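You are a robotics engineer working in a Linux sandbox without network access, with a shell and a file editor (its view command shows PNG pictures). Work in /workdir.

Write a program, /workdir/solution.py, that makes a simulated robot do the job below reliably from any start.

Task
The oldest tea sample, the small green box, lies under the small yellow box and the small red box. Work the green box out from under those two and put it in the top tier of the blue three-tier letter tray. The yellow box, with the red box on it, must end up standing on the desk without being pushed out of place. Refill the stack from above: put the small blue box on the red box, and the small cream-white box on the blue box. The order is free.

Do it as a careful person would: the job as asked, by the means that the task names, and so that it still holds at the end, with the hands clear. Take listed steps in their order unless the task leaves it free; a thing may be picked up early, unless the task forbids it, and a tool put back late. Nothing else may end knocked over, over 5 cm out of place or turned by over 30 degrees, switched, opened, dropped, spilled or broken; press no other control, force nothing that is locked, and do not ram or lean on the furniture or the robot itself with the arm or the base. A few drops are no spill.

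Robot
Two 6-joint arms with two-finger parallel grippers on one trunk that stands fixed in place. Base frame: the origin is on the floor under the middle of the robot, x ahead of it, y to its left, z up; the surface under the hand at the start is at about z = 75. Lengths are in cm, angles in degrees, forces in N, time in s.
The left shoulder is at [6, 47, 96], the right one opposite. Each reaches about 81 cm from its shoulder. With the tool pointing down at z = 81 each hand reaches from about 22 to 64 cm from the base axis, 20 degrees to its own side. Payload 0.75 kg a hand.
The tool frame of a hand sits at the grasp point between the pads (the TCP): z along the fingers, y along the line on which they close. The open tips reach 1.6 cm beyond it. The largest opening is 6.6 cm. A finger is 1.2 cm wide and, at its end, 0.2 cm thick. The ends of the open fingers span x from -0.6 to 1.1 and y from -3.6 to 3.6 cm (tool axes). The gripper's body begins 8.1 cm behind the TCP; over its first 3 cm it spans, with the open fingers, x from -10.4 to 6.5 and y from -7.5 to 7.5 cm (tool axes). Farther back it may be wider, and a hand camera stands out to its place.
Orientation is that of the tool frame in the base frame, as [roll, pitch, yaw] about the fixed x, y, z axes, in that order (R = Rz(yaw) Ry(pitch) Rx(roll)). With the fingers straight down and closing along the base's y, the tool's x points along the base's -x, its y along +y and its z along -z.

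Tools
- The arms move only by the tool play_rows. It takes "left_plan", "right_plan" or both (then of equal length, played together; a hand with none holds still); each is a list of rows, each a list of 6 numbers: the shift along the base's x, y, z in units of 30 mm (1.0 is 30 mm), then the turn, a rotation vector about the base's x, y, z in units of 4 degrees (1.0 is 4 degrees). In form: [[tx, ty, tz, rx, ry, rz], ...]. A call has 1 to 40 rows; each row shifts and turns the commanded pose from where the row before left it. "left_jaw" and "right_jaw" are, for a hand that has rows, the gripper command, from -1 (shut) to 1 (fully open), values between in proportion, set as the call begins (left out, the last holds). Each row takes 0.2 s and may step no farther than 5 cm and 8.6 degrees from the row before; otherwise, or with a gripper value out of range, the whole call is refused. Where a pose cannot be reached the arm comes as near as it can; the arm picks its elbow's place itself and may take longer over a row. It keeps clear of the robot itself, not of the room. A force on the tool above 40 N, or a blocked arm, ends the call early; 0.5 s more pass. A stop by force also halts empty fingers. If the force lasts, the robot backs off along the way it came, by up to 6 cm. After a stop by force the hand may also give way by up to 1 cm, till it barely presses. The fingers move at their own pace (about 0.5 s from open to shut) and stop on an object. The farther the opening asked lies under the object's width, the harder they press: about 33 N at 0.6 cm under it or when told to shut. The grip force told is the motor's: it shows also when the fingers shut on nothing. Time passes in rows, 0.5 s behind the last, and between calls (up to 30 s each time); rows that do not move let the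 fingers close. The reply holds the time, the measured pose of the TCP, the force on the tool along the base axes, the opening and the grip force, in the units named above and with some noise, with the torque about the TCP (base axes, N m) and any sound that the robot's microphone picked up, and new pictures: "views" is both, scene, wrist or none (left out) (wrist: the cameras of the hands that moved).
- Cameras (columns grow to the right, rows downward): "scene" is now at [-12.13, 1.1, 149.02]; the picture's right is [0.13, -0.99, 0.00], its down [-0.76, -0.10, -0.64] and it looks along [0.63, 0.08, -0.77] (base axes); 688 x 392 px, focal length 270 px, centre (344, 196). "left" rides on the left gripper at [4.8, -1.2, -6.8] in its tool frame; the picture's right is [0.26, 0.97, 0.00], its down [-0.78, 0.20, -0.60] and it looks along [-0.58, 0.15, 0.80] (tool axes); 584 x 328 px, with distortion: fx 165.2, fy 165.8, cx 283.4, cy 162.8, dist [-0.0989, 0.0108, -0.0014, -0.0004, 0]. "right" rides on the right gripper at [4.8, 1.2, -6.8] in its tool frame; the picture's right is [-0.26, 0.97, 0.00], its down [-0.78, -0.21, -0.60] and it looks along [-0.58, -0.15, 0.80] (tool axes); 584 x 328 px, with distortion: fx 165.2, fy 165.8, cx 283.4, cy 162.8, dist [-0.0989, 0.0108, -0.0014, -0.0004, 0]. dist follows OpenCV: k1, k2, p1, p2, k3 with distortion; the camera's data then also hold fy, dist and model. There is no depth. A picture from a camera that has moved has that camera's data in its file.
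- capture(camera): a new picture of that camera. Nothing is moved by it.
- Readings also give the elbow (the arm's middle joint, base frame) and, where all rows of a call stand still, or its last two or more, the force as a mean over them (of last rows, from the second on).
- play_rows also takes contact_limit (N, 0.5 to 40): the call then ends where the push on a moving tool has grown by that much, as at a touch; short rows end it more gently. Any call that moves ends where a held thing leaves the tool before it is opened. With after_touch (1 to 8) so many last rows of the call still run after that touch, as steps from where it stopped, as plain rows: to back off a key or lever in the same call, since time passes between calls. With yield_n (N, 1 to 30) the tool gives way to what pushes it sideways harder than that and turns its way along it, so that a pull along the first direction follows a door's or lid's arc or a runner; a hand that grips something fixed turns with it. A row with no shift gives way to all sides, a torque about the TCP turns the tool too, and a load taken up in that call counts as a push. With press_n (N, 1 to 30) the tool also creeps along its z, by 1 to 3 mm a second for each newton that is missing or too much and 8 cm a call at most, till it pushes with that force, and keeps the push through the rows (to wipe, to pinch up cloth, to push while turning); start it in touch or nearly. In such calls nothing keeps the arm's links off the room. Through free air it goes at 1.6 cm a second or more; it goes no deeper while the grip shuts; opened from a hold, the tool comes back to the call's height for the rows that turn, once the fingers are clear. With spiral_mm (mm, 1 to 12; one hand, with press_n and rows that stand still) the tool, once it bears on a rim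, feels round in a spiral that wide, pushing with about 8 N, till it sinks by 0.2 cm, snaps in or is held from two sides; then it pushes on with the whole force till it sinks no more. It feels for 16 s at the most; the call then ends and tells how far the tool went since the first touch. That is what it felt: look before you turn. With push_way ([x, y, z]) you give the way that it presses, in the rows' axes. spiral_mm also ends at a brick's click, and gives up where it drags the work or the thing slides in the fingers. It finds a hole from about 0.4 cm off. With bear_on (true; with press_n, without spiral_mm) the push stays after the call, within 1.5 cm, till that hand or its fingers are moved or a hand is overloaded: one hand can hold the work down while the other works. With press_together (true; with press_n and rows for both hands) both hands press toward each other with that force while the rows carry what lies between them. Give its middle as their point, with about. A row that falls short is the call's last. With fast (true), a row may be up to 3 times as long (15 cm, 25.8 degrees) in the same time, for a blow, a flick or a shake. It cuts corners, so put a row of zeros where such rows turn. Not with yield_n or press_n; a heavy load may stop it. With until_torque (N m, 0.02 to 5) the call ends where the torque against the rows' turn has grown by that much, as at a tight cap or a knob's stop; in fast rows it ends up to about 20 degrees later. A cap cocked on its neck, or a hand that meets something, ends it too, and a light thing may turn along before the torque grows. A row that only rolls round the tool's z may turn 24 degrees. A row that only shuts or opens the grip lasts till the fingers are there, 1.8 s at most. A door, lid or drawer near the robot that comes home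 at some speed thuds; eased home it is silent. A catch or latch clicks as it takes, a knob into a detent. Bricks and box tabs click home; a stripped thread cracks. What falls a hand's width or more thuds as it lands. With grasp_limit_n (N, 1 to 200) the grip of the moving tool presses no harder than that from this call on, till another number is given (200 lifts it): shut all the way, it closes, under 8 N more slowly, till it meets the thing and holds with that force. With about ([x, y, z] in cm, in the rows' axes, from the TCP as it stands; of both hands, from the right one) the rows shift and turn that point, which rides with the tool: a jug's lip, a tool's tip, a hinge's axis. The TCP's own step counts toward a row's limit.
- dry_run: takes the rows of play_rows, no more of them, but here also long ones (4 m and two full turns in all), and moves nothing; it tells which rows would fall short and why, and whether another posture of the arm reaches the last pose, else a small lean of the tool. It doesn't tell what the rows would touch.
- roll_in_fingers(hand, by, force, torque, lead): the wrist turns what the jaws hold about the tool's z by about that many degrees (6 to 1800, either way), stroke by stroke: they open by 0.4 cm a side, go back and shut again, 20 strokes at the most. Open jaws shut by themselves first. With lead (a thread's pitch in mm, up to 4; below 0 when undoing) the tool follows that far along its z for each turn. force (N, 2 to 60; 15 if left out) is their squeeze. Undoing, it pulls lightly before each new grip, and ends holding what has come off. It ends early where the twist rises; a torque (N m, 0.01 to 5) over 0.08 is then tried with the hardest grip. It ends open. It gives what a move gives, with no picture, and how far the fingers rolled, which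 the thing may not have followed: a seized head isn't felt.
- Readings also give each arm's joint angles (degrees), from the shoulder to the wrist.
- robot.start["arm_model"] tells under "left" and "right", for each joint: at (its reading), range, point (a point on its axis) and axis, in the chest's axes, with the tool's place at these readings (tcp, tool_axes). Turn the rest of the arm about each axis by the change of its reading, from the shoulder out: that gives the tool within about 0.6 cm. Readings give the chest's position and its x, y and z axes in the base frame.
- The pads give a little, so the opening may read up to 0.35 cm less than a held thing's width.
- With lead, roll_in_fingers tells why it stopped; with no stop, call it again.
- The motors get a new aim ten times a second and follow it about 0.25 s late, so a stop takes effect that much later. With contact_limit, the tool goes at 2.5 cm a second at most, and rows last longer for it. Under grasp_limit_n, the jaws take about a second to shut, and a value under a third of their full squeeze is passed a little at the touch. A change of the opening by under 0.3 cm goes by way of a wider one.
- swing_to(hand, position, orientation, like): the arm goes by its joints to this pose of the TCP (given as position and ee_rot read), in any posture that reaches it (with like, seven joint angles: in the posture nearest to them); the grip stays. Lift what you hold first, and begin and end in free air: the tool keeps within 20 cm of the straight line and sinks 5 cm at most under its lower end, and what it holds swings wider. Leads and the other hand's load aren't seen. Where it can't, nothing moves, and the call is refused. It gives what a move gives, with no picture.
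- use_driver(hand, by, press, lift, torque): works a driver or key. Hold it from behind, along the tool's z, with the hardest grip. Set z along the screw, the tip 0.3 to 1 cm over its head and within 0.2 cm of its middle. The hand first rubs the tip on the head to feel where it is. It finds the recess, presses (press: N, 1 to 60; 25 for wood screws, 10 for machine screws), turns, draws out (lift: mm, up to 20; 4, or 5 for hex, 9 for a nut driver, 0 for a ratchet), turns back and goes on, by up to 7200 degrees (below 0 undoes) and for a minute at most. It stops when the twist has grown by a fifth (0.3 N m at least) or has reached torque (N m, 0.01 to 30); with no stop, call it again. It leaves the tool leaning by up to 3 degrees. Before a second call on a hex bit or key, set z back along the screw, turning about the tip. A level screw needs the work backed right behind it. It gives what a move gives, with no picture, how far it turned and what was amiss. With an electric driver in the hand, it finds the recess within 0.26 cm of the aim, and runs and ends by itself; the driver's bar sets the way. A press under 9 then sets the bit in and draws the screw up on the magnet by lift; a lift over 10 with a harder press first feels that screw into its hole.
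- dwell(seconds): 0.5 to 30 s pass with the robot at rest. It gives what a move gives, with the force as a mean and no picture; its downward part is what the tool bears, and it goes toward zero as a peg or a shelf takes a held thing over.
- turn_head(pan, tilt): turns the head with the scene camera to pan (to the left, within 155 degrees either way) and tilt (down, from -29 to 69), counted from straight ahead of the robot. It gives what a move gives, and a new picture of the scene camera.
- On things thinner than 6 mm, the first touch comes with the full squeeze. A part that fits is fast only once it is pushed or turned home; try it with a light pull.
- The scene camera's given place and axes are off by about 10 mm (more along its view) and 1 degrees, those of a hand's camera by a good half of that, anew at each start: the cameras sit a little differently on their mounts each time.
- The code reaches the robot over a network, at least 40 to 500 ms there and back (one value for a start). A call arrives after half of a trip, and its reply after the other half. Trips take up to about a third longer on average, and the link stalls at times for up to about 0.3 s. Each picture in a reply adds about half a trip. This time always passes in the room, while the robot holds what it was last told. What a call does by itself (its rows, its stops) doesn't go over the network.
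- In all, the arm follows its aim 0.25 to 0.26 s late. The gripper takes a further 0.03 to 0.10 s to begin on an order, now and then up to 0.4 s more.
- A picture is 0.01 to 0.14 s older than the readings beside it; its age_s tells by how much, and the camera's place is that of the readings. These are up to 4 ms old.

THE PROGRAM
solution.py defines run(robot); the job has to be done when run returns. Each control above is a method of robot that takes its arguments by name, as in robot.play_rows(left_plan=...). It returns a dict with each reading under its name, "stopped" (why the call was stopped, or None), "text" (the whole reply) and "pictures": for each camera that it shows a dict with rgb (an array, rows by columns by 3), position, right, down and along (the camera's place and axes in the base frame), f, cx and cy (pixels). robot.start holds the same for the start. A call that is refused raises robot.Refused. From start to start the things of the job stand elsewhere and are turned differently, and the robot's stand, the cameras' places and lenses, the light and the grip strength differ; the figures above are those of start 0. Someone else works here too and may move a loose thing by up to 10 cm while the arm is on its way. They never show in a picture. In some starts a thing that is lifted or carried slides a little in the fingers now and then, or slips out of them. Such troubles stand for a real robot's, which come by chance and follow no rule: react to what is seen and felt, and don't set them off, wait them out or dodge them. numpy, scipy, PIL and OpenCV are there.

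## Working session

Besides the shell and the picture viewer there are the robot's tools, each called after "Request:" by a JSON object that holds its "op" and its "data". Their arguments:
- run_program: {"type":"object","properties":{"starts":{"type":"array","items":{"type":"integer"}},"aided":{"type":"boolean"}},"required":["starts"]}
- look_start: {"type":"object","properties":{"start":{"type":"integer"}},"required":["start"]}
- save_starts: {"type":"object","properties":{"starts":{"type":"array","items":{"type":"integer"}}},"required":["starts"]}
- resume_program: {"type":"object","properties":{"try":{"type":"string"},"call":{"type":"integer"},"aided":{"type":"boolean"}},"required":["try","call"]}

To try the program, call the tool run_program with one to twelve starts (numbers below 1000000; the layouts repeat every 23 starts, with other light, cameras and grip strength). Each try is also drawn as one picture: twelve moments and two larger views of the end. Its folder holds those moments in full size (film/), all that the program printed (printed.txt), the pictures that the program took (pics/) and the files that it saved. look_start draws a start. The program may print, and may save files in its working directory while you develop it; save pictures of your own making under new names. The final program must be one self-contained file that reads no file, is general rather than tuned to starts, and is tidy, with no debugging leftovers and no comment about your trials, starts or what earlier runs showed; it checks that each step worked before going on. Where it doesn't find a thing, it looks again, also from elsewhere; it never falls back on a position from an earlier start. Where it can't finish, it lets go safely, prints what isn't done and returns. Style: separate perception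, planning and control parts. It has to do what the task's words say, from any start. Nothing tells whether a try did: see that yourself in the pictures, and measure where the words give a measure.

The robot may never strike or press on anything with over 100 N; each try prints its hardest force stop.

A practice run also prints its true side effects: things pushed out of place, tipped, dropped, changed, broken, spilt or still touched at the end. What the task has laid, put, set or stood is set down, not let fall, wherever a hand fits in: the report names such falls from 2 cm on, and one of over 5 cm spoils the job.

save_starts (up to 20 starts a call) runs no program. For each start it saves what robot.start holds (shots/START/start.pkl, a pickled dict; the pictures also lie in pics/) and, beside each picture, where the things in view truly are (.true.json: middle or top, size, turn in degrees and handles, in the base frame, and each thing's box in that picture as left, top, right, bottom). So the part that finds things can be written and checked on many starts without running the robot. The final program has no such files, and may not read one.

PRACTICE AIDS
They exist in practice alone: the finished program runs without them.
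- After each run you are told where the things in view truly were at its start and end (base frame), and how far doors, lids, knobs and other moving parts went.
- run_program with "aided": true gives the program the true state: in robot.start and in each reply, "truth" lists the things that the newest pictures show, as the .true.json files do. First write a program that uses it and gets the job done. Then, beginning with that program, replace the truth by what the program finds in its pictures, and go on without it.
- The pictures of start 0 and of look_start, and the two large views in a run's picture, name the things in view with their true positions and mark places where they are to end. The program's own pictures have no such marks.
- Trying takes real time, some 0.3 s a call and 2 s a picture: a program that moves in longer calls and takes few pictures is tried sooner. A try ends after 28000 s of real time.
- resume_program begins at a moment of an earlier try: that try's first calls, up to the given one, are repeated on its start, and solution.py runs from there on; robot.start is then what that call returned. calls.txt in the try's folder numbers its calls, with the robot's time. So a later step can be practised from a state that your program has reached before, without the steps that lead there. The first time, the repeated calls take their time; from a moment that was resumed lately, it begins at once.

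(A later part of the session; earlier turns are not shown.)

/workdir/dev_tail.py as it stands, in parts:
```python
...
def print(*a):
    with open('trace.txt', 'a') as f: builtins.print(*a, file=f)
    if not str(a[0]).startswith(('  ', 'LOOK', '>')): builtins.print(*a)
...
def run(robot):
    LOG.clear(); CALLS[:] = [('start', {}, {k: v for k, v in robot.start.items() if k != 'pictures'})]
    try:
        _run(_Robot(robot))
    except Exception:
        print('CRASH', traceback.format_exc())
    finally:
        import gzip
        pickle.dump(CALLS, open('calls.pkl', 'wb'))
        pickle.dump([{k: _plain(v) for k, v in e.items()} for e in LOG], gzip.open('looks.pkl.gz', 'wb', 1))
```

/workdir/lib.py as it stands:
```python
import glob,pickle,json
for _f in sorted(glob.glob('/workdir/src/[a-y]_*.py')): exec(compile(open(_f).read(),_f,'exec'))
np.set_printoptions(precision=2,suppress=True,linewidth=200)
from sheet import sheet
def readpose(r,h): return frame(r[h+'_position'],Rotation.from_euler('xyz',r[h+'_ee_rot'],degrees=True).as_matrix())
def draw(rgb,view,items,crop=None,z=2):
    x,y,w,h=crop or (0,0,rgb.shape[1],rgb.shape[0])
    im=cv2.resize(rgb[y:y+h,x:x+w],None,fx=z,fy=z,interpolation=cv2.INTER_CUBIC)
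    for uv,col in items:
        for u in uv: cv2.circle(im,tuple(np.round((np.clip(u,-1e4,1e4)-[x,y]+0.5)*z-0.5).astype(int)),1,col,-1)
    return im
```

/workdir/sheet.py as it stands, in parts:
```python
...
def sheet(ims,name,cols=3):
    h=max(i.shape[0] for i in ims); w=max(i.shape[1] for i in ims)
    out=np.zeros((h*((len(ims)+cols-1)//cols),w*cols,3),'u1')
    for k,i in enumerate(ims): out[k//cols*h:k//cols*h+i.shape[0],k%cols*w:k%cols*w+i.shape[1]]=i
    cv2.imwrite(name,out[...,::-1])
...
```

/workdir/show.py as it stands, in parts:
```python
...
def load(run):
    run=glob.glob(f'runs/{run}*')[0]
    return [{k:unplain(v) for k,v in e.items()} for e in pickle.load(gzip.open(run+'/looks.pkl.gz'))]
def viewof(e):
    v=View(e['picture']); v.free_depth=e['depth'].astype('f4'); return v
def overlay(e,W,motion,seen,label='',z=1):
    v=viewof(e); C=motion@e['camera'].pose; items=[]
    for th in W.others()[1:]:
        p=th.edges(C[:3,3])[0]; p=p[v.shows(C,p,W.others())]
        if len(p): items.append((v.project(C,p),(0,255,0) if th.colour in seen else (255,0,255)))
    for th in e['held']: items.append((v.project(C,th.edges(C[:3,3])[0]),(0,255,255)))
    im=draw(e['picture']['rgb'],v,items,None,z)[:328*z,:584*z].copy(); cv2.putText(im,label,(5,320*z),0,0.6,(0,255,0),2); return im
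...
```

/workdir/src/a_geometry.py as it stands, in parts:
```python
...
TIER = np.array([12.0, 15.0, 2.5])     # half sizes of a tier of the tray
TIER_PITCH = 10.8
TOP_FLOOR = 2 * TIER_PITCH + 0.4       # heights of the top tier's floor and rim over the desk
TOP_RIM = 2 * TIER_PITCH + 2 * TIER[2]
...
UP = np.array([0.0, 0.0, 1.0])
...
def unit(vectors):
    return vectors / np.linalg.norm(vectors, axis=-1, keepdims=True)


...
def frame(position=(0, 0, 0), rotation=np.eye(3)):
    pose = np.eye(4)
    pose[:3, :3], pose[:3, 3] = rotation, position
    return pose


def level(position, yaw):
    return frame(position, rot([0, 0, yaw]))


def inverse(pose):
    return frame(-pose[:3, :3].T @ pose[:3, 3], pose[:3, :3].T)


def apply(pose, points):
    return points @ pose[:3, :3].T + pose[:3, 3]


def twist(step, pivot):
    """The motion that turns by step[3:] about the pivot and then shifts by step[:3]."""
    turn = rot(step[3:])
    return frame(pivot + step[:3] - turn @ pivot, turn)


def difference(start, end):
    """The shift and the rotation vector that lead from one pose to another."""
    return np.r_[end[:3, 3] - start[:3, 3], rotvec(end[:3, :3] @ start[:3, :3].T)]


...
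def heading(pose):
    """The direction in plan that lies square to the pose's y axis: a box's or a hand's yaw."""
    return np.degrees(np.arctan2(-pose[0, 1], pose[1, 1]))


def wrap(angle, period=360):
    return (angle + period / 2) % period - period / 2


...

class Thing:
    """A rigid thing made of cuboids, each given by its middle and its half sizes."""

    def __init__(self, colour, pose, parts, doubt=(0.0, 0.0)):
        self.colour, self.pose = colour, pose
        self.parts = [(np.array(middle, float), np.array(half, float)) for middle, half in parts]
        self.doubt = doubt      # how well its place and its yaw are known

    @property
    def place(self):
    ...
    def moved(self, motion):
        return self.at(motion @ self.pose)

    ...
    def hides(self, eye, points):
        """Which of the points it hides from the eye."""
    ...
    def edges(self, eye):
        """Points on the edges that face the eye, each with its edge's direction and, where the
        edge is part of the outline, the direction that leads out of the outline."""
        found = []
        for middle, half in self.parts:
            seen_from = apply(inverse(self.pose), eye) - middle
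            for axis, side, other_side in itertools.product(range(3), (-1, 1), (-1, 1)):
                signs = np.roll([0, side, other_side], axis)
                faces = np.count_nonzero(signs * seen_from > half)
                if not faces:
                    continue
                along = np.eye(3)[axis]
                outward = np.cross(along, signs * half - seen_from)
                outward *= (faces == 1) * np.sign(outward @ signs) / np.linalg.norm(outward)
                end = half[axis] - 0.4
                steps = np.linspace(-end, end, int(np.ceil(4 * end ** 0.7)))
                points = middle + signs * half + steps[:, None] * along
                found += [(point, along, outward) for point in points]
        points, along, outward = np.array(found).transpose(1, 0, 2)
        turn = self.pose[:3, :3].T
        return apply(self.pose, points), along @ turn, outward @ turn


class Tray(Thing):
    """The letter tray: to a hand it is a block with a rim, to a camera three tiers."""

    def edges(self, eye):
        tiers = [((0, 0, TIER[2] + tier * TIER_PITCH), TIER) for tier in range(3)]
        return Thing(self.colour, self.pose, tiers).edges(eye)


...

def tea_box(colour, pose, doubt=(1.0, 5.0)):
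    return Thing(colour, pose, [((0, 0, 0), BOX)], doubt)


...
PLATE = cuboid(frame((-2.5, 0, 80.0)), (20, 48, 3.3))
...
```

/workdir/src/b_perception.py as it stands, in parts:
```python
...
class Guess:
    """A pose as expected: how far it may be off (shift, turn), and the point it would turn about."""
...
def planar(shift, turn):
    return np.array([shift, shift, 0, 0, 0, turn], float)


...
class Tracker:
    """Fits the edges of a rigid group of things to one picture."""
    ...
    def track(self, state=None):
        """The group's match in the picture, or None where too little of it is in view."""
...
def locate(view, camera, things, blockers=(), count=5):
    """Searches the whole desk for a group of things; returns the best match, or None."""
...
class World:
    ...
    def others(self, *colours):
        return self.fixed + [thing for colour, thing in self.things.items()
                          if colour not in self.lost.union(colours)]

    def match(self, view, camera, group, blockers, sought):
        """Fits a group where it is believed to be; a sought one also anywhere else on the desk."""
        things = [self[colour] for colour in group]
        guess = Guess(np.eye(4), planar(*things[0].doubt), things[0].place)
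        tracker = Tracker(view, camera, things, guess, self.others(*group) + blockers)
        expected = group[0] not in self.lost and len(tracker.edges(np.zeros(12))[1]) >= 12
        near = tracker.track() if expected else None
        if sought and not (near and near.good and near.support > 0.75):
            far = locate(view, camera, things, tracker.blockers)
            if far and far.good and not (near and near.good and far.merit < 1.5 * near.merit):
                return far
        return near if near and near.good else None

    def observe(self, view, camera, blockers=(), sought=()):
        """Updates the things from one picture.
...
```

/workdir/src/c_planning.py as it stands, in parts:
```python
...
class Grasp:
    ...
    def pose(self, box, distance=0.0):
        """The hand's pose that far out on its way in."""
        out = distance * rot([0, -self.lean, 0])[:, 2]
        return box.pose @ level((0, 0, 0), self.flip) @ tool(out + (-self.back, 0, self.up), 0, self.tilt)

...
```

```bash
cd /workdir; sed -i "s/print('CRASH', traceback.format_exc())/print('  ', traceback.format_exc()); print('CRASH', traceback.format_exc().strip().splitlines()[-1])/" dev_tail.py; cut -c1-200 runs/011_start4/trace.txt | sed -n '8,200p' | grep -v '^  File\|^    [a-z_~^r]'; for s in 2 20; do echo; sed -n '/^> put/,/TROUBLE/p' runs/011_start$s/trace.txt | cut -c1-220; done
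```

```text
  #4 t16 r n11 to (34.00 -9.00 101.00 az-0.0 t-5.0) miss [ 0.15 -0.26 -0.35] [-0.1 -0.3  0. ] F[-11. -15.  -6.] w6.59  
LOOK 1 #5 [-0.29 -0.    0.37  3.23  2.03  0.13] green[s0.95 n91 31.9 6.0 -180] blue[s0.94 n43 46.4 -11.1 135] white[s1.00 n36 31.5 -10.0 94] tray[s0.93 n62 65.2 2.5 0] cpu 0.7
> extract
  #6 t22 r n12 to (23.07 5.95 94.74 az0.3 t50.0) miss [-0.2   0.02 -0.52] [-1.  -0.2  0.6] F[ -0. -18.   0.] w6.59  
  #7 t26 l n12 to (33.73 6.00 96.45 az0.3 t-10.0) miss [-0.12  0.04 -0.53] [ 0.5 -0.4 -0.2] F[-13.  19.  -6.] w6.59  
> take left yellow Grasp(flip=0, tilt=-10, back=-1.8, up=1.7, lean=0) 
> line_up left yellow Grasp(flip=0, tilt=-10, back=-1.8, up=1.7, lean=0) 
  #8 t27 l n1 to (33.73 6.00 96.45 az0.3 t-10.0) miss [-0.1  -0.1  -0.06] [ 0.2 -0.2  0.1] F[-15.  19.  -6.] w6.59  
LOOK 2 #9 [ 0.08  0.65  0.82 -2.2   5.47 -2.4 ] green[s0.94 n34 32.0 5.7 1] white[s1.00 n48 31.6 -10.1 95] tray[s0.98 n63 64.9 2.5 0] cpu 0.5
  #10 t30 l n3 to (33.78 5.78 93.25 az1.1 t-10.0) miss [ 0.04  0.24 -0.46] [ 0.2  0.7 -0.1] F[-2.  5.  3.] w6.59  
LOOK 3 #11 [-0.07  0.01 -0.07  0.49  0.13  0.35] green[s1.00 n36 32.0 5.8 0] white[s1.00 n50 31.5 -10.2 95] tray[s0.98 n49 65.0 2.4 0] cpu 0.5
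  #12 t33 l n1 to (33.81 5.80 90.95 az0.5 t-10.0) miss [0.03 0.26 0.04] [0.3 0.  0.1] F[ 3. -3.  6.] w6.59  
  #13 t35 l n1 to (33.81 5.80 90.95 az0.5 t-10.0) miss [ 0.04 -0.11 -0.  ] [-0.1 -0.3  0.1] F[-8. 13. -1.] w6.59  
  #14 t36 l n1 to (33.81 5.80 90.95 az0.5 t-10.0) miss [-0.05 -0.09  0.04] [ 0.  -0.1  0.1] F[  8. -12.  -4.] w6.59  
LOOK 4 #15 [ 0.03  0.02 -0.07 -0.19  0.08  0.3 ] green[s1.00 n36 32.0 5.8 0] white[s1.00 n50 31.5 -10.2 95] tray[s0.90 n46 64.9 2.3 0] cpu 0.5
  #17 t41 l n3 to (33.84 5.82 89.07 az0.2 t-10.0) miss [-0.2   0.18 -0.09] [-0.1  0.3 -0.2] F[ 2. -4.  7.] w6.59 g 
  #18 t43 l n3 to (33.84 5.82 87.20 az0.2 t-10.0) miss [ 0.03 -0.04  0.16] [-0.2  0.  -0.2] F[ 2. -4.  6.] w6.59 g 
  #19 t44 l n3 to (33.84 5.82 85.32 az0.2 t-10.0) miss [ 0.11 -0.1   0.4 ] [-0.4 -0.3  0.2] F[ 3. -3.  6.] w6.59 g 
  #20 t46 l n1 to (33.84 5.82 85.32 az0.2 t-10.0) miss [ 0.08 -0.08  0.3 ] [-0.3 -0.3  0.2] F[ 3. -4.  6.] w6.59 g 
  #21 t48 l n4 to (33.84 5.82 83.45 az0.2 t-10.0) miss [0.05 0.08 0.1 ] [-0.  -0.2 -0.3] F[-0.  1.  5.] w6.59 g 
  #22 jaw l 0.0 -> w5.76 moved [-0.05 -0.01 -0.04 -0.   -0.    0.1 ] F[ 4. -5.  7.]
  #23 t51 l n3 to (33.84 5.90 84.81 az0.0 t-9.8) miss [ 0.21 -0.43  0.16] [-0.7 -0.3 -0.1] F[ -1.   1. -10.] w5.76  
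  #24 t52 l n2 to (33.84 5.90 84.81 az0.0 t-9.8) miss [-0.1   0.12 -0.27] [ 0.3  0.2 -0.1] F[ 11. -17.  -6.] w5.76  
  #25 t54 l n1 to (33.84 5.90 84.81 az0.0 t-9.8) miss [-0.06  0.16 -0.16] [ 0.5  0.1 -0.2] F[-2.  3. -8.] w5.76  
  #26 t56 l n4 to (36.14 5.90 84.81 az0.0 t-9.8) miss [-0.19 -0.06 -0.32] [0.1 0.  0.1] F[-14.  18.  -0.] w5.76  
  #27 t57 l n1 to (36.14 5.90 84.81 az0.0 t-9.8) miss [0.11 0.03 0.04] [ 0.1  0.1 -0. ] F[-4.  4. -9.] w5.76  
  #29 t61 r n4 to (28.04 5.80 88.90 az0.2 t50.0) miss [-0.15 -0.32 -0.1 ] [-0.2  0.1  0.2] F[-1.  2.  5.] w6.59  
> take right green Grasp(flip=0, tilt=50, back=2.6, up=1.75, lean=8) 
> line_up right green Grasp(flip=0, tilt=50, back=2.6, up=1.75, lean=8) 
  #30 t62 r n1 to (28.25 5.81 87.46 az0.2 t50.0) miss [-0.08  0.02  0.06] [-0.1  0.2 -0.3] F[ -3. -19.   3.] w6.59  
LOOK 5 #31 [ 0.11 -0.72 -0.96 -1.75  1.02 -3.38] green[s1.00 n16 31.9 6.0 0] blue[s1.00 n34 46.4 -11.2 135] white[s0.98 n49 31.5 -10.2 95] tray[s0.77 n27 65.0 2.6 0] cpu 0.5
  #32 t65 r n2 to (28.58 5.96 84.30 az0.0 t50.0) miss [0.06 0.05 0.33] [0.7 0.2 0.1] F[-1.  4.  5.] w6.59  
LOOK 6 #33 [ 0.02 -0.03  0.06  0.13 -0.11 -0.28] green[s0.96 n24 31.8 6.0 0] blue[s1.00 n21 46.5 -11.2 135] white[s0.98 n49 31.5 -10.2 95] tray[s0.71 n15 65.1 2.6 0] cpu 0.4
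  #34 t68 r n2 to (28.80 5.99 82.02 az0.3 t50.0) miss [0.02 0.14 0.29] [0.2 0.  0.1] F[ -3. -13.   5.] w6.59  
  #35 t70 r n1 to (28.80 5.99 82.02 az0.3 t50.0) miss [0.15 0.01 0.12] [ 0.3 -0.3  0.1] F[-0.  6.  4.] w6.59  
  #36 t71 r n1 to (28.80 5.99 82.02 az0.3 t50.0) miss [0.16 0.03 0.09] [ 0.3 -0.3  0.1] F[ -3. -18.   5.] w6.59  
LOOK 7 #37 [-0.    0.   -0.02 -0.05 -0.04 -0.1 ] green[s0.82 n33 31.8 6.0 -0] blue[s1.00 n14 46.4 -11.1 135] white[s0.86 n38 31.5 -10.3 95] tray[s0.95 n18 65.2 2.7 1] cpu 0.5
  #38 t74 r n3 to (29.00 6.01 80.51 az-0.1 t50.0) miss [-0.12 -0.03  0.29] [ 0.1  0.1 -0.2] F[ -3. -16.   6.] w6.59 g 
  #39 t76 r n3 to (29.21 6.01 79.00 az-0.1 t50.0) miss [-0.08  0.13  0.24] [ 0.3 -0.  -0.3] F[ -4. -18.   6.] w6.59 g 
  #41 t79 r n1 to (29.21 6.01 79.00 az-0.1 t50.0) miss [ 0.03  0.08 -0.01] [ 0.3 -0.1  0.1] F[-1.  5.  4.] w6.59 g 
  #42 jaw r 0.0 -> w5.76 moved [ 0.08  0.   -0.03 -0.06 -0.1   0.02] F[-1. -4.  5.]
  #43 t82 r n1 to (29.32 6.09 79.31 az0.0 t50.2) miss [0.   0.04 0.  ] [0.4 0.1 0.1] F[  3.  21. -10.] w5.76  
  #44 t84 r n4 to (29.32 8.59 79.33 az0.0 t50.2) miss [ 0.2  -0.21 -0.28] [-0.5 -0.  -0.1] F[ -2. -23.   6.] w5.76  
  #45 t85 r n1 to (29.32 8.59 79.33 az0.0 t50.2) miss [-0.13  0.18  0.16] [-0.1 -0.   0. ] F[ 3. 19. -9.] w5.76  
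  #46 t88 r n7 to (29.35 10.70 79.34 az9.0 t50.2) miss [-0.11  0.05 -0.16] [-0.1  0.3 -0.1] F[  3.  27. -10.] w5.76  
  #47 t90 r n4 to (29.40 13.29 79.35 az14.0 t50.3) miss [-0.27 -0.13 -0.38] [-0.   0.3  0.1] F[ -6. -25.   6.] w5.76  
  #48 t91 r n1 to (29.40 13.29 79.35 az14.0 t50.3) miss [-0.26  0.19 -0.23] [0.4 0.4 0.1] F[ -5. -27.   4.] w5.76  
  #49 t93 r n7 to (28.40 13.27 83.30 az14.0 t50.3) miss [ 0.65 -0.04 -0.1 ] [-0.3 -0.3  0.2] F[ 4. 28. -9.] w5.76  
  #50 t95 r n1 to (28.40 13.27 83.30 az14.0 t50.3) miss [ 0.12 -0.22 -0.16] [-0.9 -0.3 -0.2] F[ 2.  8. -6.] w5.76  
  #51 t98 r n12 to (23.40 13.24 89.30 az14.0 t50.3) miss [ 0.01  0.09 -0.34] [-0.2 -0.1 -0.2] F[ 1.  0. -8.] w5.76  
  #52 t100 r n1 to (23.40 13.24 89.30 az14.0 t50.3) miss [-0.1  -0.25 -0.27] [-0.4  0.2  0. ] F[ 1. 27. -5.] w5.76  
  #53 t102 l n5 to (33.84 5.90 82.01 az0.0 t-9.8) miss [-0.03  0.02 -0.09] [0.5 0.2 0.1] F[ 14. -19.  -5.] w5.76  
> lower left 
  #55 t105 l n3 to (33.84 5.90 80.21 az0.0 t-9.8) miss [-0.06  0.06  0.21] [ 0.1 -0.1  0.2] F[ 3. -3.  5.] w5.76 g 
  #56 t107 l n5 to (33.84 5.90 78.56 az0.0 t-9.8) miss [-0.11 -0.11  0.51] [-0.5  0.1  0.1] F[-2.  3. 11.] w5.76 g 
  #58 t110 l n2 to (33.84 5.90 78.56 az0.0 t-9.8) miss [ 0.22 -0.4   0.63] [-1.1 -0.7 -0.2] F[-10.  14.   4.] w5.76 g 
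  #60 jaw l 6.6 -> w6.59 moved [ 0.01 -0.02  0.04 -0.1  -0.1   0.01] F[-6.  9. -1.]
  #61 t115 l n4 to (34.12 5.43 82.77 az-0.2 t-9.0) miss [ 0.04 -0.01 -0.28] [ 0.1 -0.1 -0.1] F[-0.  0. -9.] w6.59  
  #62 t117 l n4 to (34.16 5.42 85.99 az-0.3 t-8.9) miss [-0.06  0.   -0.22] [ 0.3  0.3 -0.2] F[-0. -0. -9.] w6.59  
  #63 t118 l n4 to (34.10 5.42 89.27 az-0.5 t-9.2) miss [-0.08  0.03 -0.33] [ 0.2  0.2 -0.2] F[-1.  1. -9.] w6.59  
LOOK 8 #64 [-0.04  0.15  0.03  0.12 -0.12  0.48] white[s1.00 n50 31.5 -10.1 95] tray[s0.90 n46 64.9 2.6 0] yellow[s1.00 n36 32.2 5.5 1] cpu 0.3
  #65 t124 l n12 to (32.00 31.00 107.00 az-0.0 t0.0) miss [ 0.17 -0.24  0.63] [-0.3  0.1  0.3] F[11. -9.  4.] w6.59  
> put right 
  set-down cost 2.734860960196057 3250
  #66 t129 r n15 to (46.80 -12.22 107.56 az30.2 t50.2) miss [0.06 0.42 0.3 ] [0.4 1.2 0.2] F[1. 2. 6.] w5.76  
   held green [-0.05 -0.03  0.15 -0.2   2.15 -0.34]
LOOK 9 #67 [ 0.12  0.46  0.82  2.64 -0.62  0.74] tray[s0.82 n76 64.8 2.2 1] cpu 0.2
  set-down cost 2.6044474972357454 2482
  #68 t134 r n6 to (54.80 -6.97 107.52 az21.0 t52.4) miss [-0.21 -0.47  1.25] [ 0.7 -1.1 -0.1] F[7. 7. 5.] w5.76  
   held green [ 0.01  0.02 -0.   -0.56 -0.03 -0.41]
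LOOK 10 #69 [-0.1  -0.36  1.49  5.71 -1.38 -1.24] tray[s0.81 n30 64.9 2.6 2] cpu 0.1
  set-down cost 3.417014639124039 3998
  #70 t138 r n6 to (60.03 -5.26 107.53 az40.7 t52.3) miss [-0.01  0.24 -0.16] [0.7 0.2 0.1] F[-21. -16.  -8.] w5.76  
   held green [ 0.02 -0.02 -0.01  0.1   0.14 -0.07]
LOOK 11 #71 [ 0.24 -0.39 -0.38  4.82 -1.07  1.14] tray[s0.79 n39 64.7 2.9 -0] cpu 0.1
> lower right 
  #72 t142 r n10 to (59.78 -4.58 102.99 az38.9 t44.5) miss [ 0.2  -0.25  0.65] [ 0.7 -0.5 -0.2] F[-7. -7.  1.] w5.76 g 
  #74 t145 r n2 to (59.78 -4.58 102.99 az38.9 t44.5) miss [ 0.01 -0.03  0.28] [ 0.1 -0.3 -0.2] F[-6. -6.  2.] w5.76 g 
  #76 t147 r n1 to (59.78 -4.58 102.99 az38.9 t44.5) miss [-0.09  0.19  0.55] [ 0.5 -0.4  0.4] F[-2. -2.  3.] w5.76 g 
  #78 t150 r n6 to (59.78 -4.58 101.34 az38.9 t44.5) miss [-0.07  0.16  2.09] [ 0.5 -0.5  0.1] F[-12. -10.  -2.] w5.76 g stopped in row 4 (right hand): the force on the tool changed by as much as 
  #79 t150 r n2 to (59.71 -4.43 106.43 az39.0 t45.2) miss [-0.07 -0.11 -2.57] [-0.2 -0.1 -0. ] F[-10.  -8.  -1.] w5.76  
  #80 t152 r n2 to (59.71 -4.43 106.43 az39.0 t45.2) miss [-0.12 -0.05 -2.2 ] [ 0.1 -0.3  0.3] F[-5. -4.  1.] w5.76  
  #81 t153 r n2 to (59.71 -4.43 106.43 az39.0 t45.2) miss [-0.05 -0.03 -1.97] [ 0.3 -0.7  0.3] F[-2. -2.  1.] w5.76  
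TROUBLE lower blocked
CRASH Traceback (most recent call last):
    Job(robot).work()
<run_path>.Trouble: blocked


> put right 
  set-down cost 0.9632185299237033 2483
  #64 t129 r n15 to (46.08 -13.68 107.74 az20.5 t50.0) miss [0.17 0.67 0.03] [0.4 1.2 0.2] F[2. 3. 5.] w5.74  
   held green [-0.06 -0.02  0.3   0.04  3.87 -0.06]
LOOK 9 #65 [-0.15 -0.25 -0.79 -2.86  1.57 -0.85] tray[s1.00 n51 64.6 -2.3 0] cpu 0.2
  set-down cost 0.729441375841446 633
  #66 t134 r n7 to (53.70 -9.35 107.70 az0.4 t53.9) miss [ 0.02 -0.38  0.62] [ 0.2 -0.8 -0.2] F[ 9. 10.  4.] w5.74  
   held green [ 0.01 -0.02 -0.01  0.04 -0.06 -0.15]
LOOK 10 #67 [ 0.   -0.04  0.29  0.7  -1.84  0.03] tray[s0.63 n26 64.6 -2.3 0] cpu 0.1
  set-down cost 0.947099055461327 633
  #68 t137 r n4 to (59.69 -9.24 107.70 az0.2 t53.8) miss [-0.25  0.14  0.23] [ 0.5 -0.3  0.5] F[-18. -18.  -8.] w5.74  
  #69 t139 r n1 to (59.69 -9.24 107.70 az0.2 t53.8) miss [0.15 0.11 0.06] [-0.   0.1 -0. ] F[-16. -16.  -6.] w5.74  
   held green [ 0.01  0.01 -0.01 -0.15  0.12 -0.1 ]
LOOK 11 #70 [ 0.16 -0.   -0.13 -0.27  0.25 -0.15] tray[s0.68 n25 64.5 -2.3 0] cpu 0.1
> lower right 
  #71 t141 r n7 to (59.84 -9.23 103.19 az-0.2 t45.9) miss [-0.04  0.04  4.27] [-0.3 -6.2  0.1] F[-20. -20.  -9.] w5.74 g stopped in row 3 (right hand): the force on the tool changed by as much as 
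  #73 t144 r n15 to (59.84 -9.23 101.54 az-0.2 t45.9) miss [0.14 0.12 3.94] [-1.1 -3.6 -0.1] F[-14. -14. -10.] w5.74 g stopped in row 4 (right hand): the force on the tool changed by as much as 
  #74 t146 r n2 to (59.97 -9.11 108.48 az-0.3 t49.5) miss [ 0.09  0.05 -0.45] [-0.7  0.9  0.2] F[-17. -15.  -6.] w5.74  
  #75 t147 r n1 to (59.97 -9.11 108.48 az-0.3 t49.5) miss [-0.02 -0.19  2.44] [ 1.6 -1.2 -0. ] F[-2. -1.  2.] w5.74  
  #76 t149 r n2 to (59.97 -9.11 108.48 az-0.3 t49.5) miss [-0.09 -0.24  0.75] [ 0.5 -0.7 -0.2] F[20. 19.  5.] w5.74  
TROUBLE lower blocked

> put right 
  set-down cost 3.125814917601536 3232
  #86 t184 r n16 to (45.96 -14.34 107.70 az30.1 t50.1) miss [-0.02  0.22  0.22] [0.3 1.3 0.5] F[2. 2. 6.] w5.70  
   held green [-0.12 -0.01  0.09 -0.5   0.74 -0.35]
LOOK 17 #87 [ 0.27  0.44 -0.17 -3.48  1.28 -0.79] tray[s0.90 n100 65.0 1.1 2] cpu 0.1
  set-down cost 1.6676538999321735 2482
  #88 t189 r n6 to (54.98 -8.17 107.63 az21.3 t50.9) miss [ 0.27 -0.01 -0.38] [ 0.   0.  -0.6] F[2. 2. 6.] w5.70  
   held green [ 0.03  0.02 -0.04 -0.84 -0.07 -0.33]
LOOK 18 #89 [0. 0. 0. 0. 0. 0.]  cpu 0.1
  set-down cost 1.776761429530309 2482
  #90 t192 r n3 to (60.58 -5.89 107.63 az20.4 t50.8) miss [ 0.01  0.37 -0.07] [ 0.  -0.3  0.4] F[-19. -17.  -8.] w5.70  
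  #91 t193 r n1 to (60.58 -5.89 107.63 az20.4 t50.8) miss [ 0.02  0.08 -0.09] [-0.2  0.2 -0. ] F[15. 14.  1.] w5.70  
   held green [-0.02  0.04  0.01 -0.46  0.07 -0.5 ]
LOOK 19 #92 [-0.03 -0.39  1.48  7.73 -0.9   0.43] tray[s0.80 n34 65.0 1.6 1] cpu 0.1
> lower right 
  #94 t197 r n10 to (60.75 -5.31 103.09 az18.9 t42.9) miss [-0.07 -1.02  5.34] [ 9.9 -7.7  1.3] F[5. 4. 2.] w5.70 g stopped in row 2 (right hand): the force on the tool changed by as much as 
  #96 t199 r n18 to (60.75 -5.31 101.44 az18.9 t42.9) miss [-0.14 -0.85  6.77] [10.  -7.3  1.4] F[-18. -16.  -8.] w5.70 g stopped in row 2 (right hand): the force on the tool changed by as much as 
  #97 t200 r n2 to (60.61 -6.16 111.22 az20.8 t52.6) miss [0.15 0.05 0.18] [-0.3 -0.1 -0. ] F[-20. -18.  -9.] w5.70  
TROUBLE lower blocked
```

```bash
cd /workdir; cat > shows.py <<'E'
from show import *
ims=[]
for a in sys.argv[1:]:
    run,ks=a.split(':'); L=load(run)
    for k in map(int,ks.split(',')): ims.append(overlay(L[k],L[k]['after'],L[k]['motion'],L[k]['seen'],f'{run[4:]} {k} #{L[k]["n"]}'))
sheet(ims,'view/s.png',3 if len(ims)>4 else 2)
E
sed -i "s/run=glob.glob(f'runs\/{run}\*')\[0\]/run=(glob.glob(f'runs\/{run}') or glob.glob(f'runs\/{run}*'))[0]/" show.py
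python3 shows.py 011_start4:9,10,11 011_start2:9,10,11 011_start20:17,18,19
```

```text
(no output)
```

View /workdir/view/s.png

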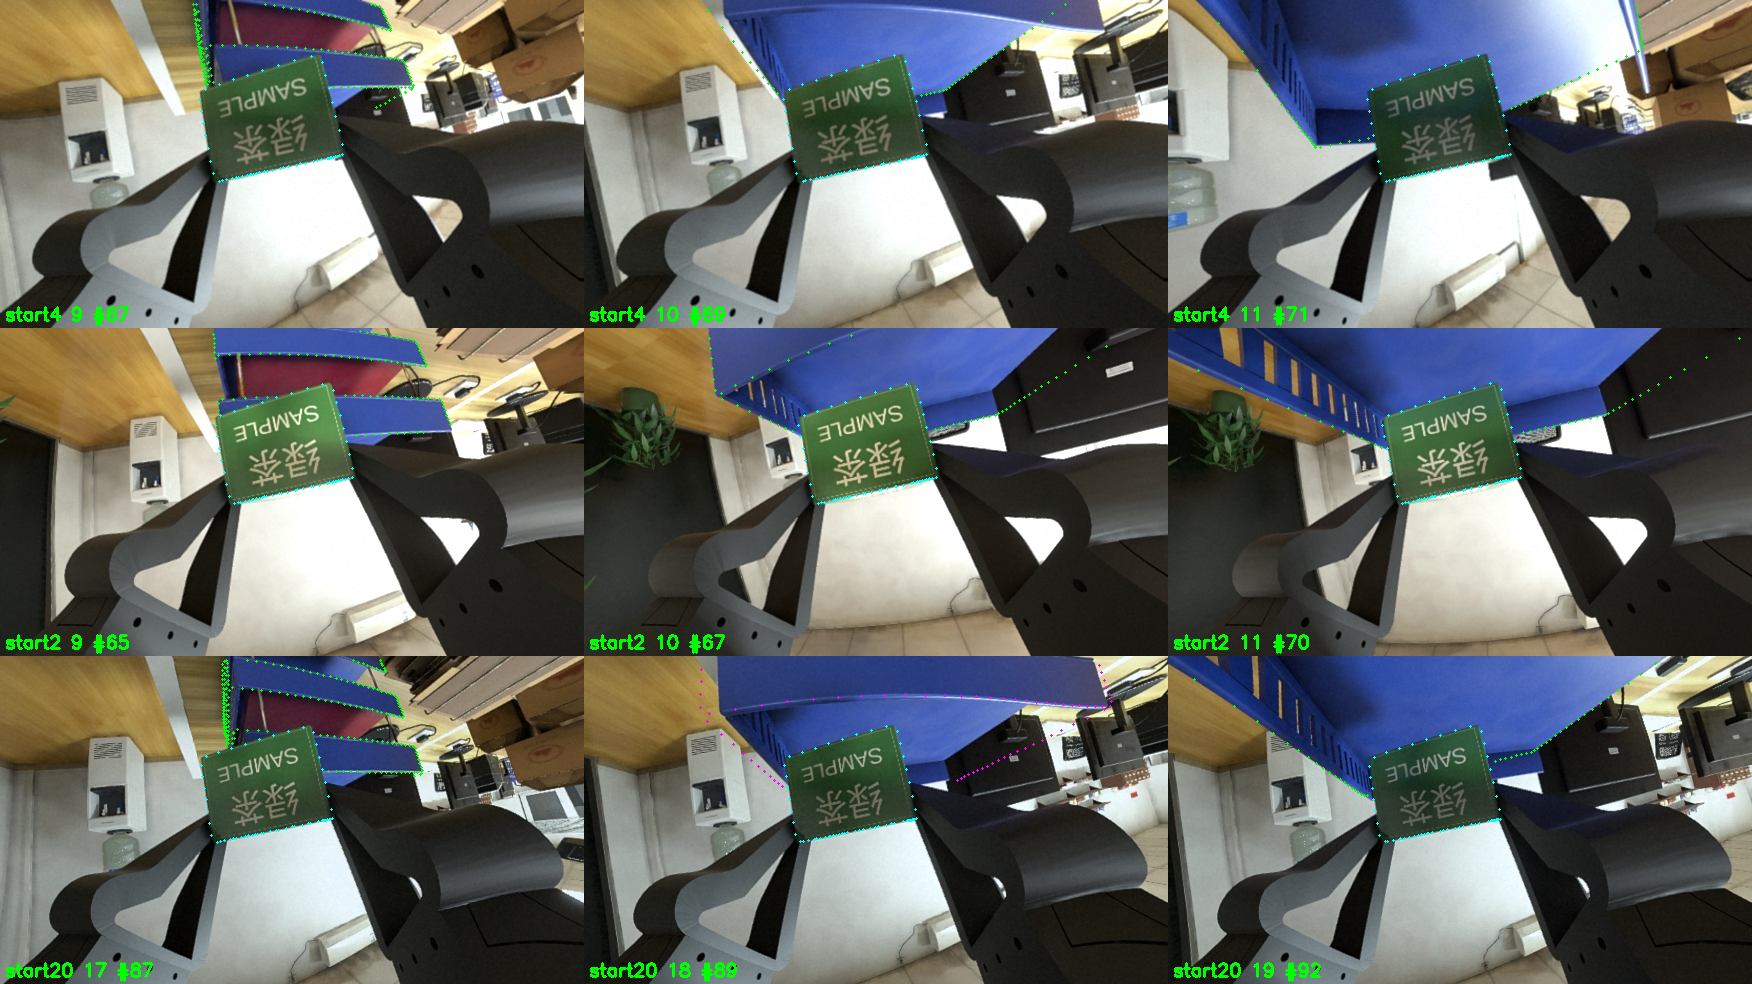

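```bash
cd /workdir; python3 - <<'E'
p='src/a_geometry.py'; s=open(p).read()
old=s[s.index('class Tray(Thing):'):s.index('def tea_box(')]
new='''def tier_parts(height):
    """The floor and the three walls of a tier of the tray; it is open towards its own y."""
    parts = []
    for axis, side in ((2, -1), (0, -1), (0, 1), (1, -1)):
        middle, half = (height + TIER[2]) * UP, TIER.copy()
        middle[axis] += side * (TIER[axis] - 0.2)
        half[axis] = 0.2
        parts.append((middle, half))
    return parts


class Tray(Thing):
    """The letter tray: to a hand it is a block with a rim, to a camera three tiers."""

    def edges(self, eye):
        eye, found = apply(inverse(self.pose), eye), []
        for height in TIER_PITCH * np.arange(3):
            points, along = TIER_EDGES[:, 0] + (height + TIER[2]) * UP, TIER_EDGES[:, 1]
            across = unit(np.cross(along, points - eye))
            tier = Thing(self.colour, np.eye(4), tier_parts(height))
            sides = [tier.hides(eye, eye + 9 * (points + 0.7 * side * across - eye)) for side in (-1, 1)]
            found.append((points, along, across * np.subtract(*sides, dtype=float)[:, None]))
        points, along, outward = (np.concatenate(column) for column in zip(*found))
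        turn = self.pose[:3, :3].T
        return apply(self.pose, points), along @ turn, outward @ turn


def letter_tray(pose, doubt=(1.5, 3.0)):
    block = (TOP_FLOOR / 2 * UP, (*TIER[:2], TOP_FLOOR / 2))
    return Tray("tray", pose, [block] + tier_parts(2 * TIER_PITCH)[1:], doubt)


'''
s=s.replace(old,new)
old=s[s.index('            for axis, side, other_side in itertools.product(range(3), (-1, 1), (-1, 1)):'):s.index('        points, along, outward = np.array(found)')]
new='''            for signs, along, points in cuboid_edges(half):
                faces = np.count_nonzero(signs * seen_from > half)
                if faces:
                    outward = unit(np.cross(along, signs * half - seen_from))
                    outward *= (faces == 1) * np.sign(outward @ signs)
                    found += [(middle + point, along, outward) for point in points]
'''
s=s.replace(old,new)
s=s.replace('''class Thing:
''','''def cuboid_edges(half):
    """For each edge of a cuboid: on which side of the middle it lies, its direction, points on it."""
    for axis, side, other_side in itertools.product(range(3), (-1, 1), (-1, 1)):
        signs, along, end = np.roll([0, side, other_side], axis), np.eye(3)[axis], half[axis] - 0.4
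        yield signs, along, signs * half + np.linspace(-end, end, int(np.ceil(4 * end ** 0.7)))[:, None] * along


TIER_EDGES = np.array([(point, along) for signs, along, points in cuboid_edges(TIER)
                       for point in points if tuple(signs) != (0, 1, 1)])


class Thing:
''')
open(p,'w').write(s)
p='src/b_perception.py'; s=open(p).read()
old=s[s.index('        things = [self[colour] for colour in group]\n        guess'):s.index('        return near if near and near.good else None')]
new='''        things, blockers = [self[colour] for colour in group], self.others(*group) + blockers
        place, matches = things[0].place, []
        for turn in (0, 180) if group == ["tray"] else (0,):
            guess = Guess(twist(np.r_[0, 0, 0, turn * UP], place), planar(*things[0].doubt), place)
            tracker = Tracker(view, camera, [thing.moved(guess.pose) for thing in things], guess, blockers)
            if group[0] not in self.lost and len(tracker.edges(np.zeros(12))[1]) >= 12:
                matches.append(tracker.track())
        near = max(filter(None, matches), key=lambda match: match.merit, default=None)
        if sought and not (near and near.good and near.support > 0.75):
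            far = locate(view, camera, things, blockers)
            if far and far.good and not (near and near.good and far.merit < 1.5 * near.merit):
                return far
'''
s=s.replace(old,new)
open(p,'w').write(s)
E
cat > t_seq.py <<'E'
# replay a sequence of looks with the present code: carries the hand's error along
from show import *
import copy
ims=[]
for a in sys.argv[1:]:
    run,ks=a.split(':'); L=load(run); ks=list(map(int,ks.split(','))); W=copy.deepcopy(L[ks[0]]['before']); undo=np.eye(4)
    if not hasattr(W,'fixed'): W.fixed=[PLATE]
    W.things['tray']=letter_tray(W['tray'].pose,W['tray'].doubt); acc=np.zeros(6)
    for k in ks:
        e=dict(L[k]); v=viewof(e); cam=e['camera']
        fix=twist(acc,cam.pivot); e['camera']=Guess(fix@cam.pose,cam.sigma,apply(fix,cam.pivot))
        seen,mo,d=W.observe(v,e['camera'],e['blockers'])
        step=difference(frame(e['camera'].pivot),mo@frame(e['camera'].pivot))
        acc=acc+step-difference(frame(cam.pivot),L[k]['motion']@frame(cam.pivot))
        e['held']=[h.moved(mo@fix@inverse(L[k]['motion'])) for h in e['held']]
        print(run,k,step,'sd',d,{c:(W[c].place[:2],round(heading(W[c].pose)),round(m.support,2),round(m.seen)) for c,m in seen.items()})
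        ims.append(overlay(e,W,mo,seen,f'{run[4:]} {k}'))
sheet(ims,'view/s.png',3 if len(ims)>4 else 2)
E
python3 t_seq.py 011_start4:9,10,11 011_start2:9,10,11 011_start20:17,18,19
```

```text
011_start4 9 [ 0.15  0.7   1.07  1.91 -0.33  0.79] sd [0.52 0.54 0.06 0.12 0.33 1.56] {'tray': (array([64.76,  1.99]), 2, np.float64(0.93), 124)}
011_start4 10 [-0.23  0.23  0.94  5.54 -2.69 -1.24] sd [0.54 0.55 0.31 1.04 0.47 1.92] {'tray': (array([65.  ,  1.75]), -175, np.float64(0.77), 23)}
011_start4 11 [ 0.26 -0.72 -0.16 -2.34  1.77  2.14] sd [0.49 0.49 0.17 1.27 0.39 1.9 ] {'tray': (array([64.78,  2.36]), 2, np.float64(0.97), 32)}
011_start2 9 [-0.14 -0.25 -0.82 -2.86  1.56 -0.82] sd [0.5  0.55 0.11 0.29 0.24 1.57] {'tray': (array([64.61, -2.3 ]), 0, np.float64(0.98), 61)}
011_start2 10 [-0.06  0.02  0.45  0.62 -1.65  0.22] sd [0.52 0.56 0.28 0.52 0.38 1.93] {'tray': (array([64.67, -2.32]), 0, np.float64(1.0), 26)}
011_start2 11 [-0.09 -0.01 -0.1   0.03  0.24 -0.04] sd [0.64 0.52 0.25 0.51 0.74 1.87] {'tray': (array([64.75, -2.31]), 1, np.float64(0.96), 24)}
011_start20 17 [ 0.3   0.66  0.05 -4.23  1.6  -0.75] sd [0.52 0.55 0.06 0.15 0.21 1.52] {'tray': (array([64.95,  0.96]), 3, np.float64(0.8), 134)}
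011_start20 18 [-0.06 -0.57 -0.27  1.63 -0.57  0.23] sd [0.53 0.53 0.16 0.53 0.58 1.89] {'tray': (array([65.02,  1.59]), 1, np.float64(1.0), 30)}
011_start20 19 [ 0.03  0.14  0.07  0.14 -0.8   0.11] sd [0.69 0.56 0.43 1.02 1.59 2.18] {'tray': (array([64.99,  1.47]), 1, np.float64(1.0), 26)}
```

View /workdir/view/s.png

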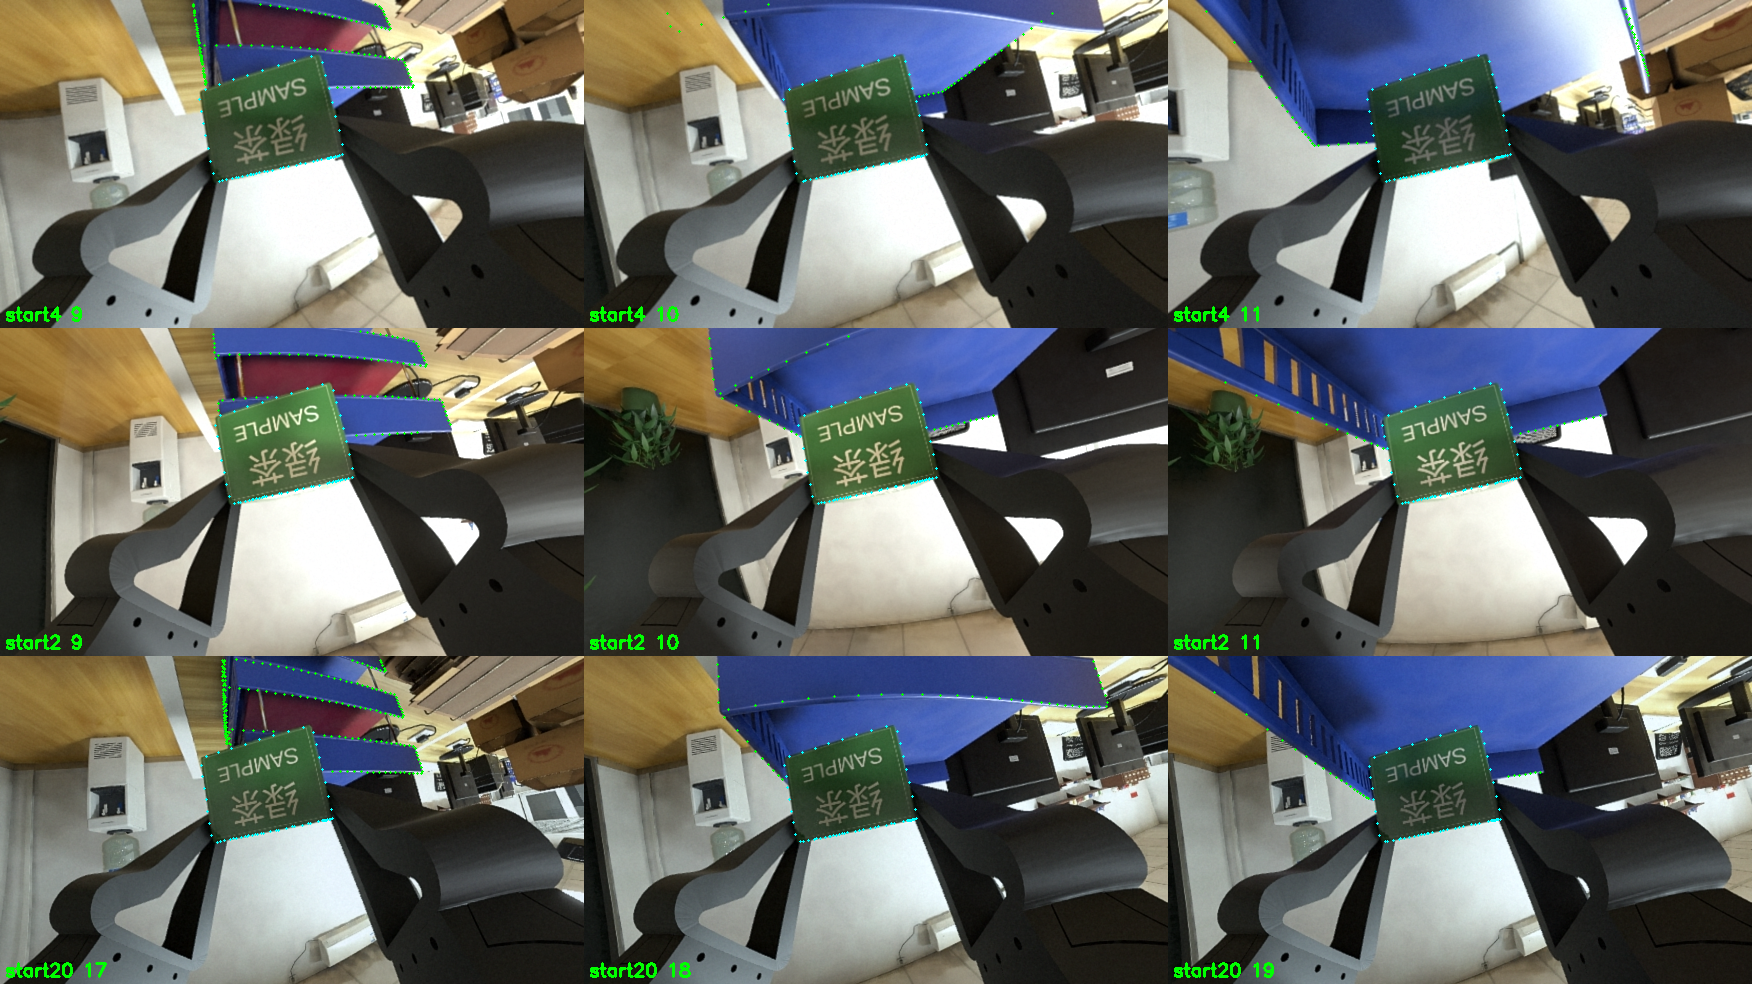

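```bash
cd /workdir; python3 - <<'E'
p='src/a_geometry.py'; s=open(p).read()
s=s.replace('''TIER_EDGES = np.array([(point, along) for signs, along, points in cuboid_edges(TIER)
                       for point in points if tuple(signs) != (0, 1, 1)])
''','''# A tier's edges, as points and directions; on its open side the upper edge is that of its floor.
TIER_EDGES = np.array([(point - (tuple(signs) == (0, 1, 1)) * (TOP_RIM - TOP_FLOOR) * UP, along)
                       for signs, along, points in cuboid_edges(TIER) for point in points])
''')
open(p,'w').write(s)
E
cat > t_flip.py <<'E'
from show import *
for run in sys.argv[1:]:
    for k,e in enumerate(load(run)):
        v=viewof(e); W=e['after']; W.fixed=[PLATE]; out=[]
        for yaw in (0,180):
            t=letter_tray(level(W['tray'].place,wrap(heading(W['tray'].pose),180)+yaw),W['tray'].doubt)
            tr=Tracker(v,e['camera'],[t],Guess(np.eye(4),planar(*t.doubt),t.place),W.others('tray')+list(e['blockers']))
            m=tr.track() if len(tr.edges(np.zeros(12))[1])>=12 else None
            out.append('%.2f/%d/%d'%(m.support,m.seen,m.merit) if m else '-')
        print(k,*out,end=' | ')
    print()
E
python3 t_flip.py 011_start4 011_start2 011_start20; python3 t_seq.py 011_start4:9,10,11 011_start2:9,10,11 011_start20:17,18,19
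```

```text
0 1.00/180/180 0.93/175/150 | 1 0.93/65/56 0.95/69/62 | 2 0.97/67/63 0.98/64/62 | 3 0.96/55/51 0.98/51/49 | 4 0.92/54/45 0.91/48/39 | 5 0.78/28/16 0.78/31/18 | 6 0.77/20/11 0.79/22/13 | 7 0.96/25/23 0.96/26/24 | 8 0.89/48/37 0.91/48/39 | 9 0.97/140/132 0.78/106/64 | 10 1.00/39/39 0.83/34/23 | 11 0.87/39/29 0.70/39/19 | 
0 1.00/166/166 0.96/152/140 | 1 0.98/87/83 0.98/89/85 | 2 0.72/63/32 0.71/58/29 | 3 0.98/60/58 0.98/53/51 | 4 0.98/53/51 0.98/51/49 | 5 0.75/38/21 0.79/41/25 | 6 1.00/25/25 1.00/26/26 | 7 0.83/15/10 0.86/19/14 | 8 0.98/51/49 0.98/49/47 | 9 0.98/62/60 1.00/53/53 | 10 1.00/38/38 0.57/25/8 | 11 1.00/34/34 0.56/20/6 | 
0 0.99/184/178 0.93/178/154 | 1 1.00/65/65 0.98/68/65 | 2 0.96/148/137 0.87/140/106 | 3 0.89/34/27 0.91/39/32 | 4 0.96/27/25 0.97/30/28 | 5 0.98/180/174 0.86/166/122 | 6 0.99/68/66 0.91/68/56 | 7 - - | 8 - - | 9 - - | 10 0.96/79/73 0.96/74/68 | 11 0.96/53/49 0.96/49/45 | 12 0.98/55/53 0.98/49/47 | 13 0.51/22/5 0.43/19/3 | 14 0.76/26/15 0.76/28/16 | 15 0.89/32/25 0.89/32/25 | 16 0.90/44/35 0.89/42/33 | 17 0.81/137/89 0.84/134/95 | 18 0.98/47/45 0.46/21/4 | 19 0.98/43/41 0.73/30/16 | 
011_start4 9 [ 0.01  0.64  1.22  2.15 -0.66  0.76] sd [0.52 0.54 0.06 0.12 0.25 1.56] {'tray': (array([64.87,  2.04]), 3, np.float64(0.94), 134)}
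011_start4 10 [-0.01 -0.5  -0.59  0.69 -0.07  0.36] sd [0.53 0.53 0.17 0.41 0.23 1.85] {'tray': (array([64.88,  2.57]), 1, np.float64(1.0), 39)}
011_start4 11 [ 0.13  0.02  0.31  1.39 -2.92  0.41] sd [0.49 0.48 0.08 0.22 0.27 1.9 ] {'tray': (array([64.77,  2.55]), 0, np.float64(0.96), 43)}
011_start2 9 [-0.14 -0.25 -0.83 -2.83  1.54 -0.82] sd [0.5  0.55 0.1  0.29 0.23 1.57] {'tray': (array([64.61, -2.3 ]), 0, np.float64(0.98), 62)}
011_start2 10 [-0.01 -0.01  0.39  0.54 -1.7  -0.12] sd [0.51 0.54 0.15 0.51 0.23 1.89] {'tray': (array([64.62, -2.29]), 0, np.float64(1.0), 37)}
011_start2 11 [ 0.17  0.04 -0.06 -0.16  0.64 -0.26] sd [0.5  0.51 0.13 0.53 0.41 1.76] {'tray': (array([64.48, -2.33]), 0, np.float64(1.0), 34)}
011_start20 17 [ 0.25  0.46 -0.19 -3.48  1.09 -0.73] sd [0.52 0.55 0.05 0.13 0.21 1.51] {'tray': (array([65.  ,  1.13]), 2, np.float64(0.83), 141)}
011_start20 18 [-0.03 -0.44 -0.18  1.48 -0.9   0.19] sd [0.53 0.53 0.12 0.29 0.17 1.88] {'tray': (array([65.03,  1.61]), 1, np.float64(0.98), 48)}
011_start20 19 [ 0.22 -0.04 -0.09  0.22  0.07 -0.42] sd [0.52 0.54 0.25 0.94 0.28 1.89] {'tray': (array([64.85,  1.64]), 0, np.float64(1.0), 44)}
```

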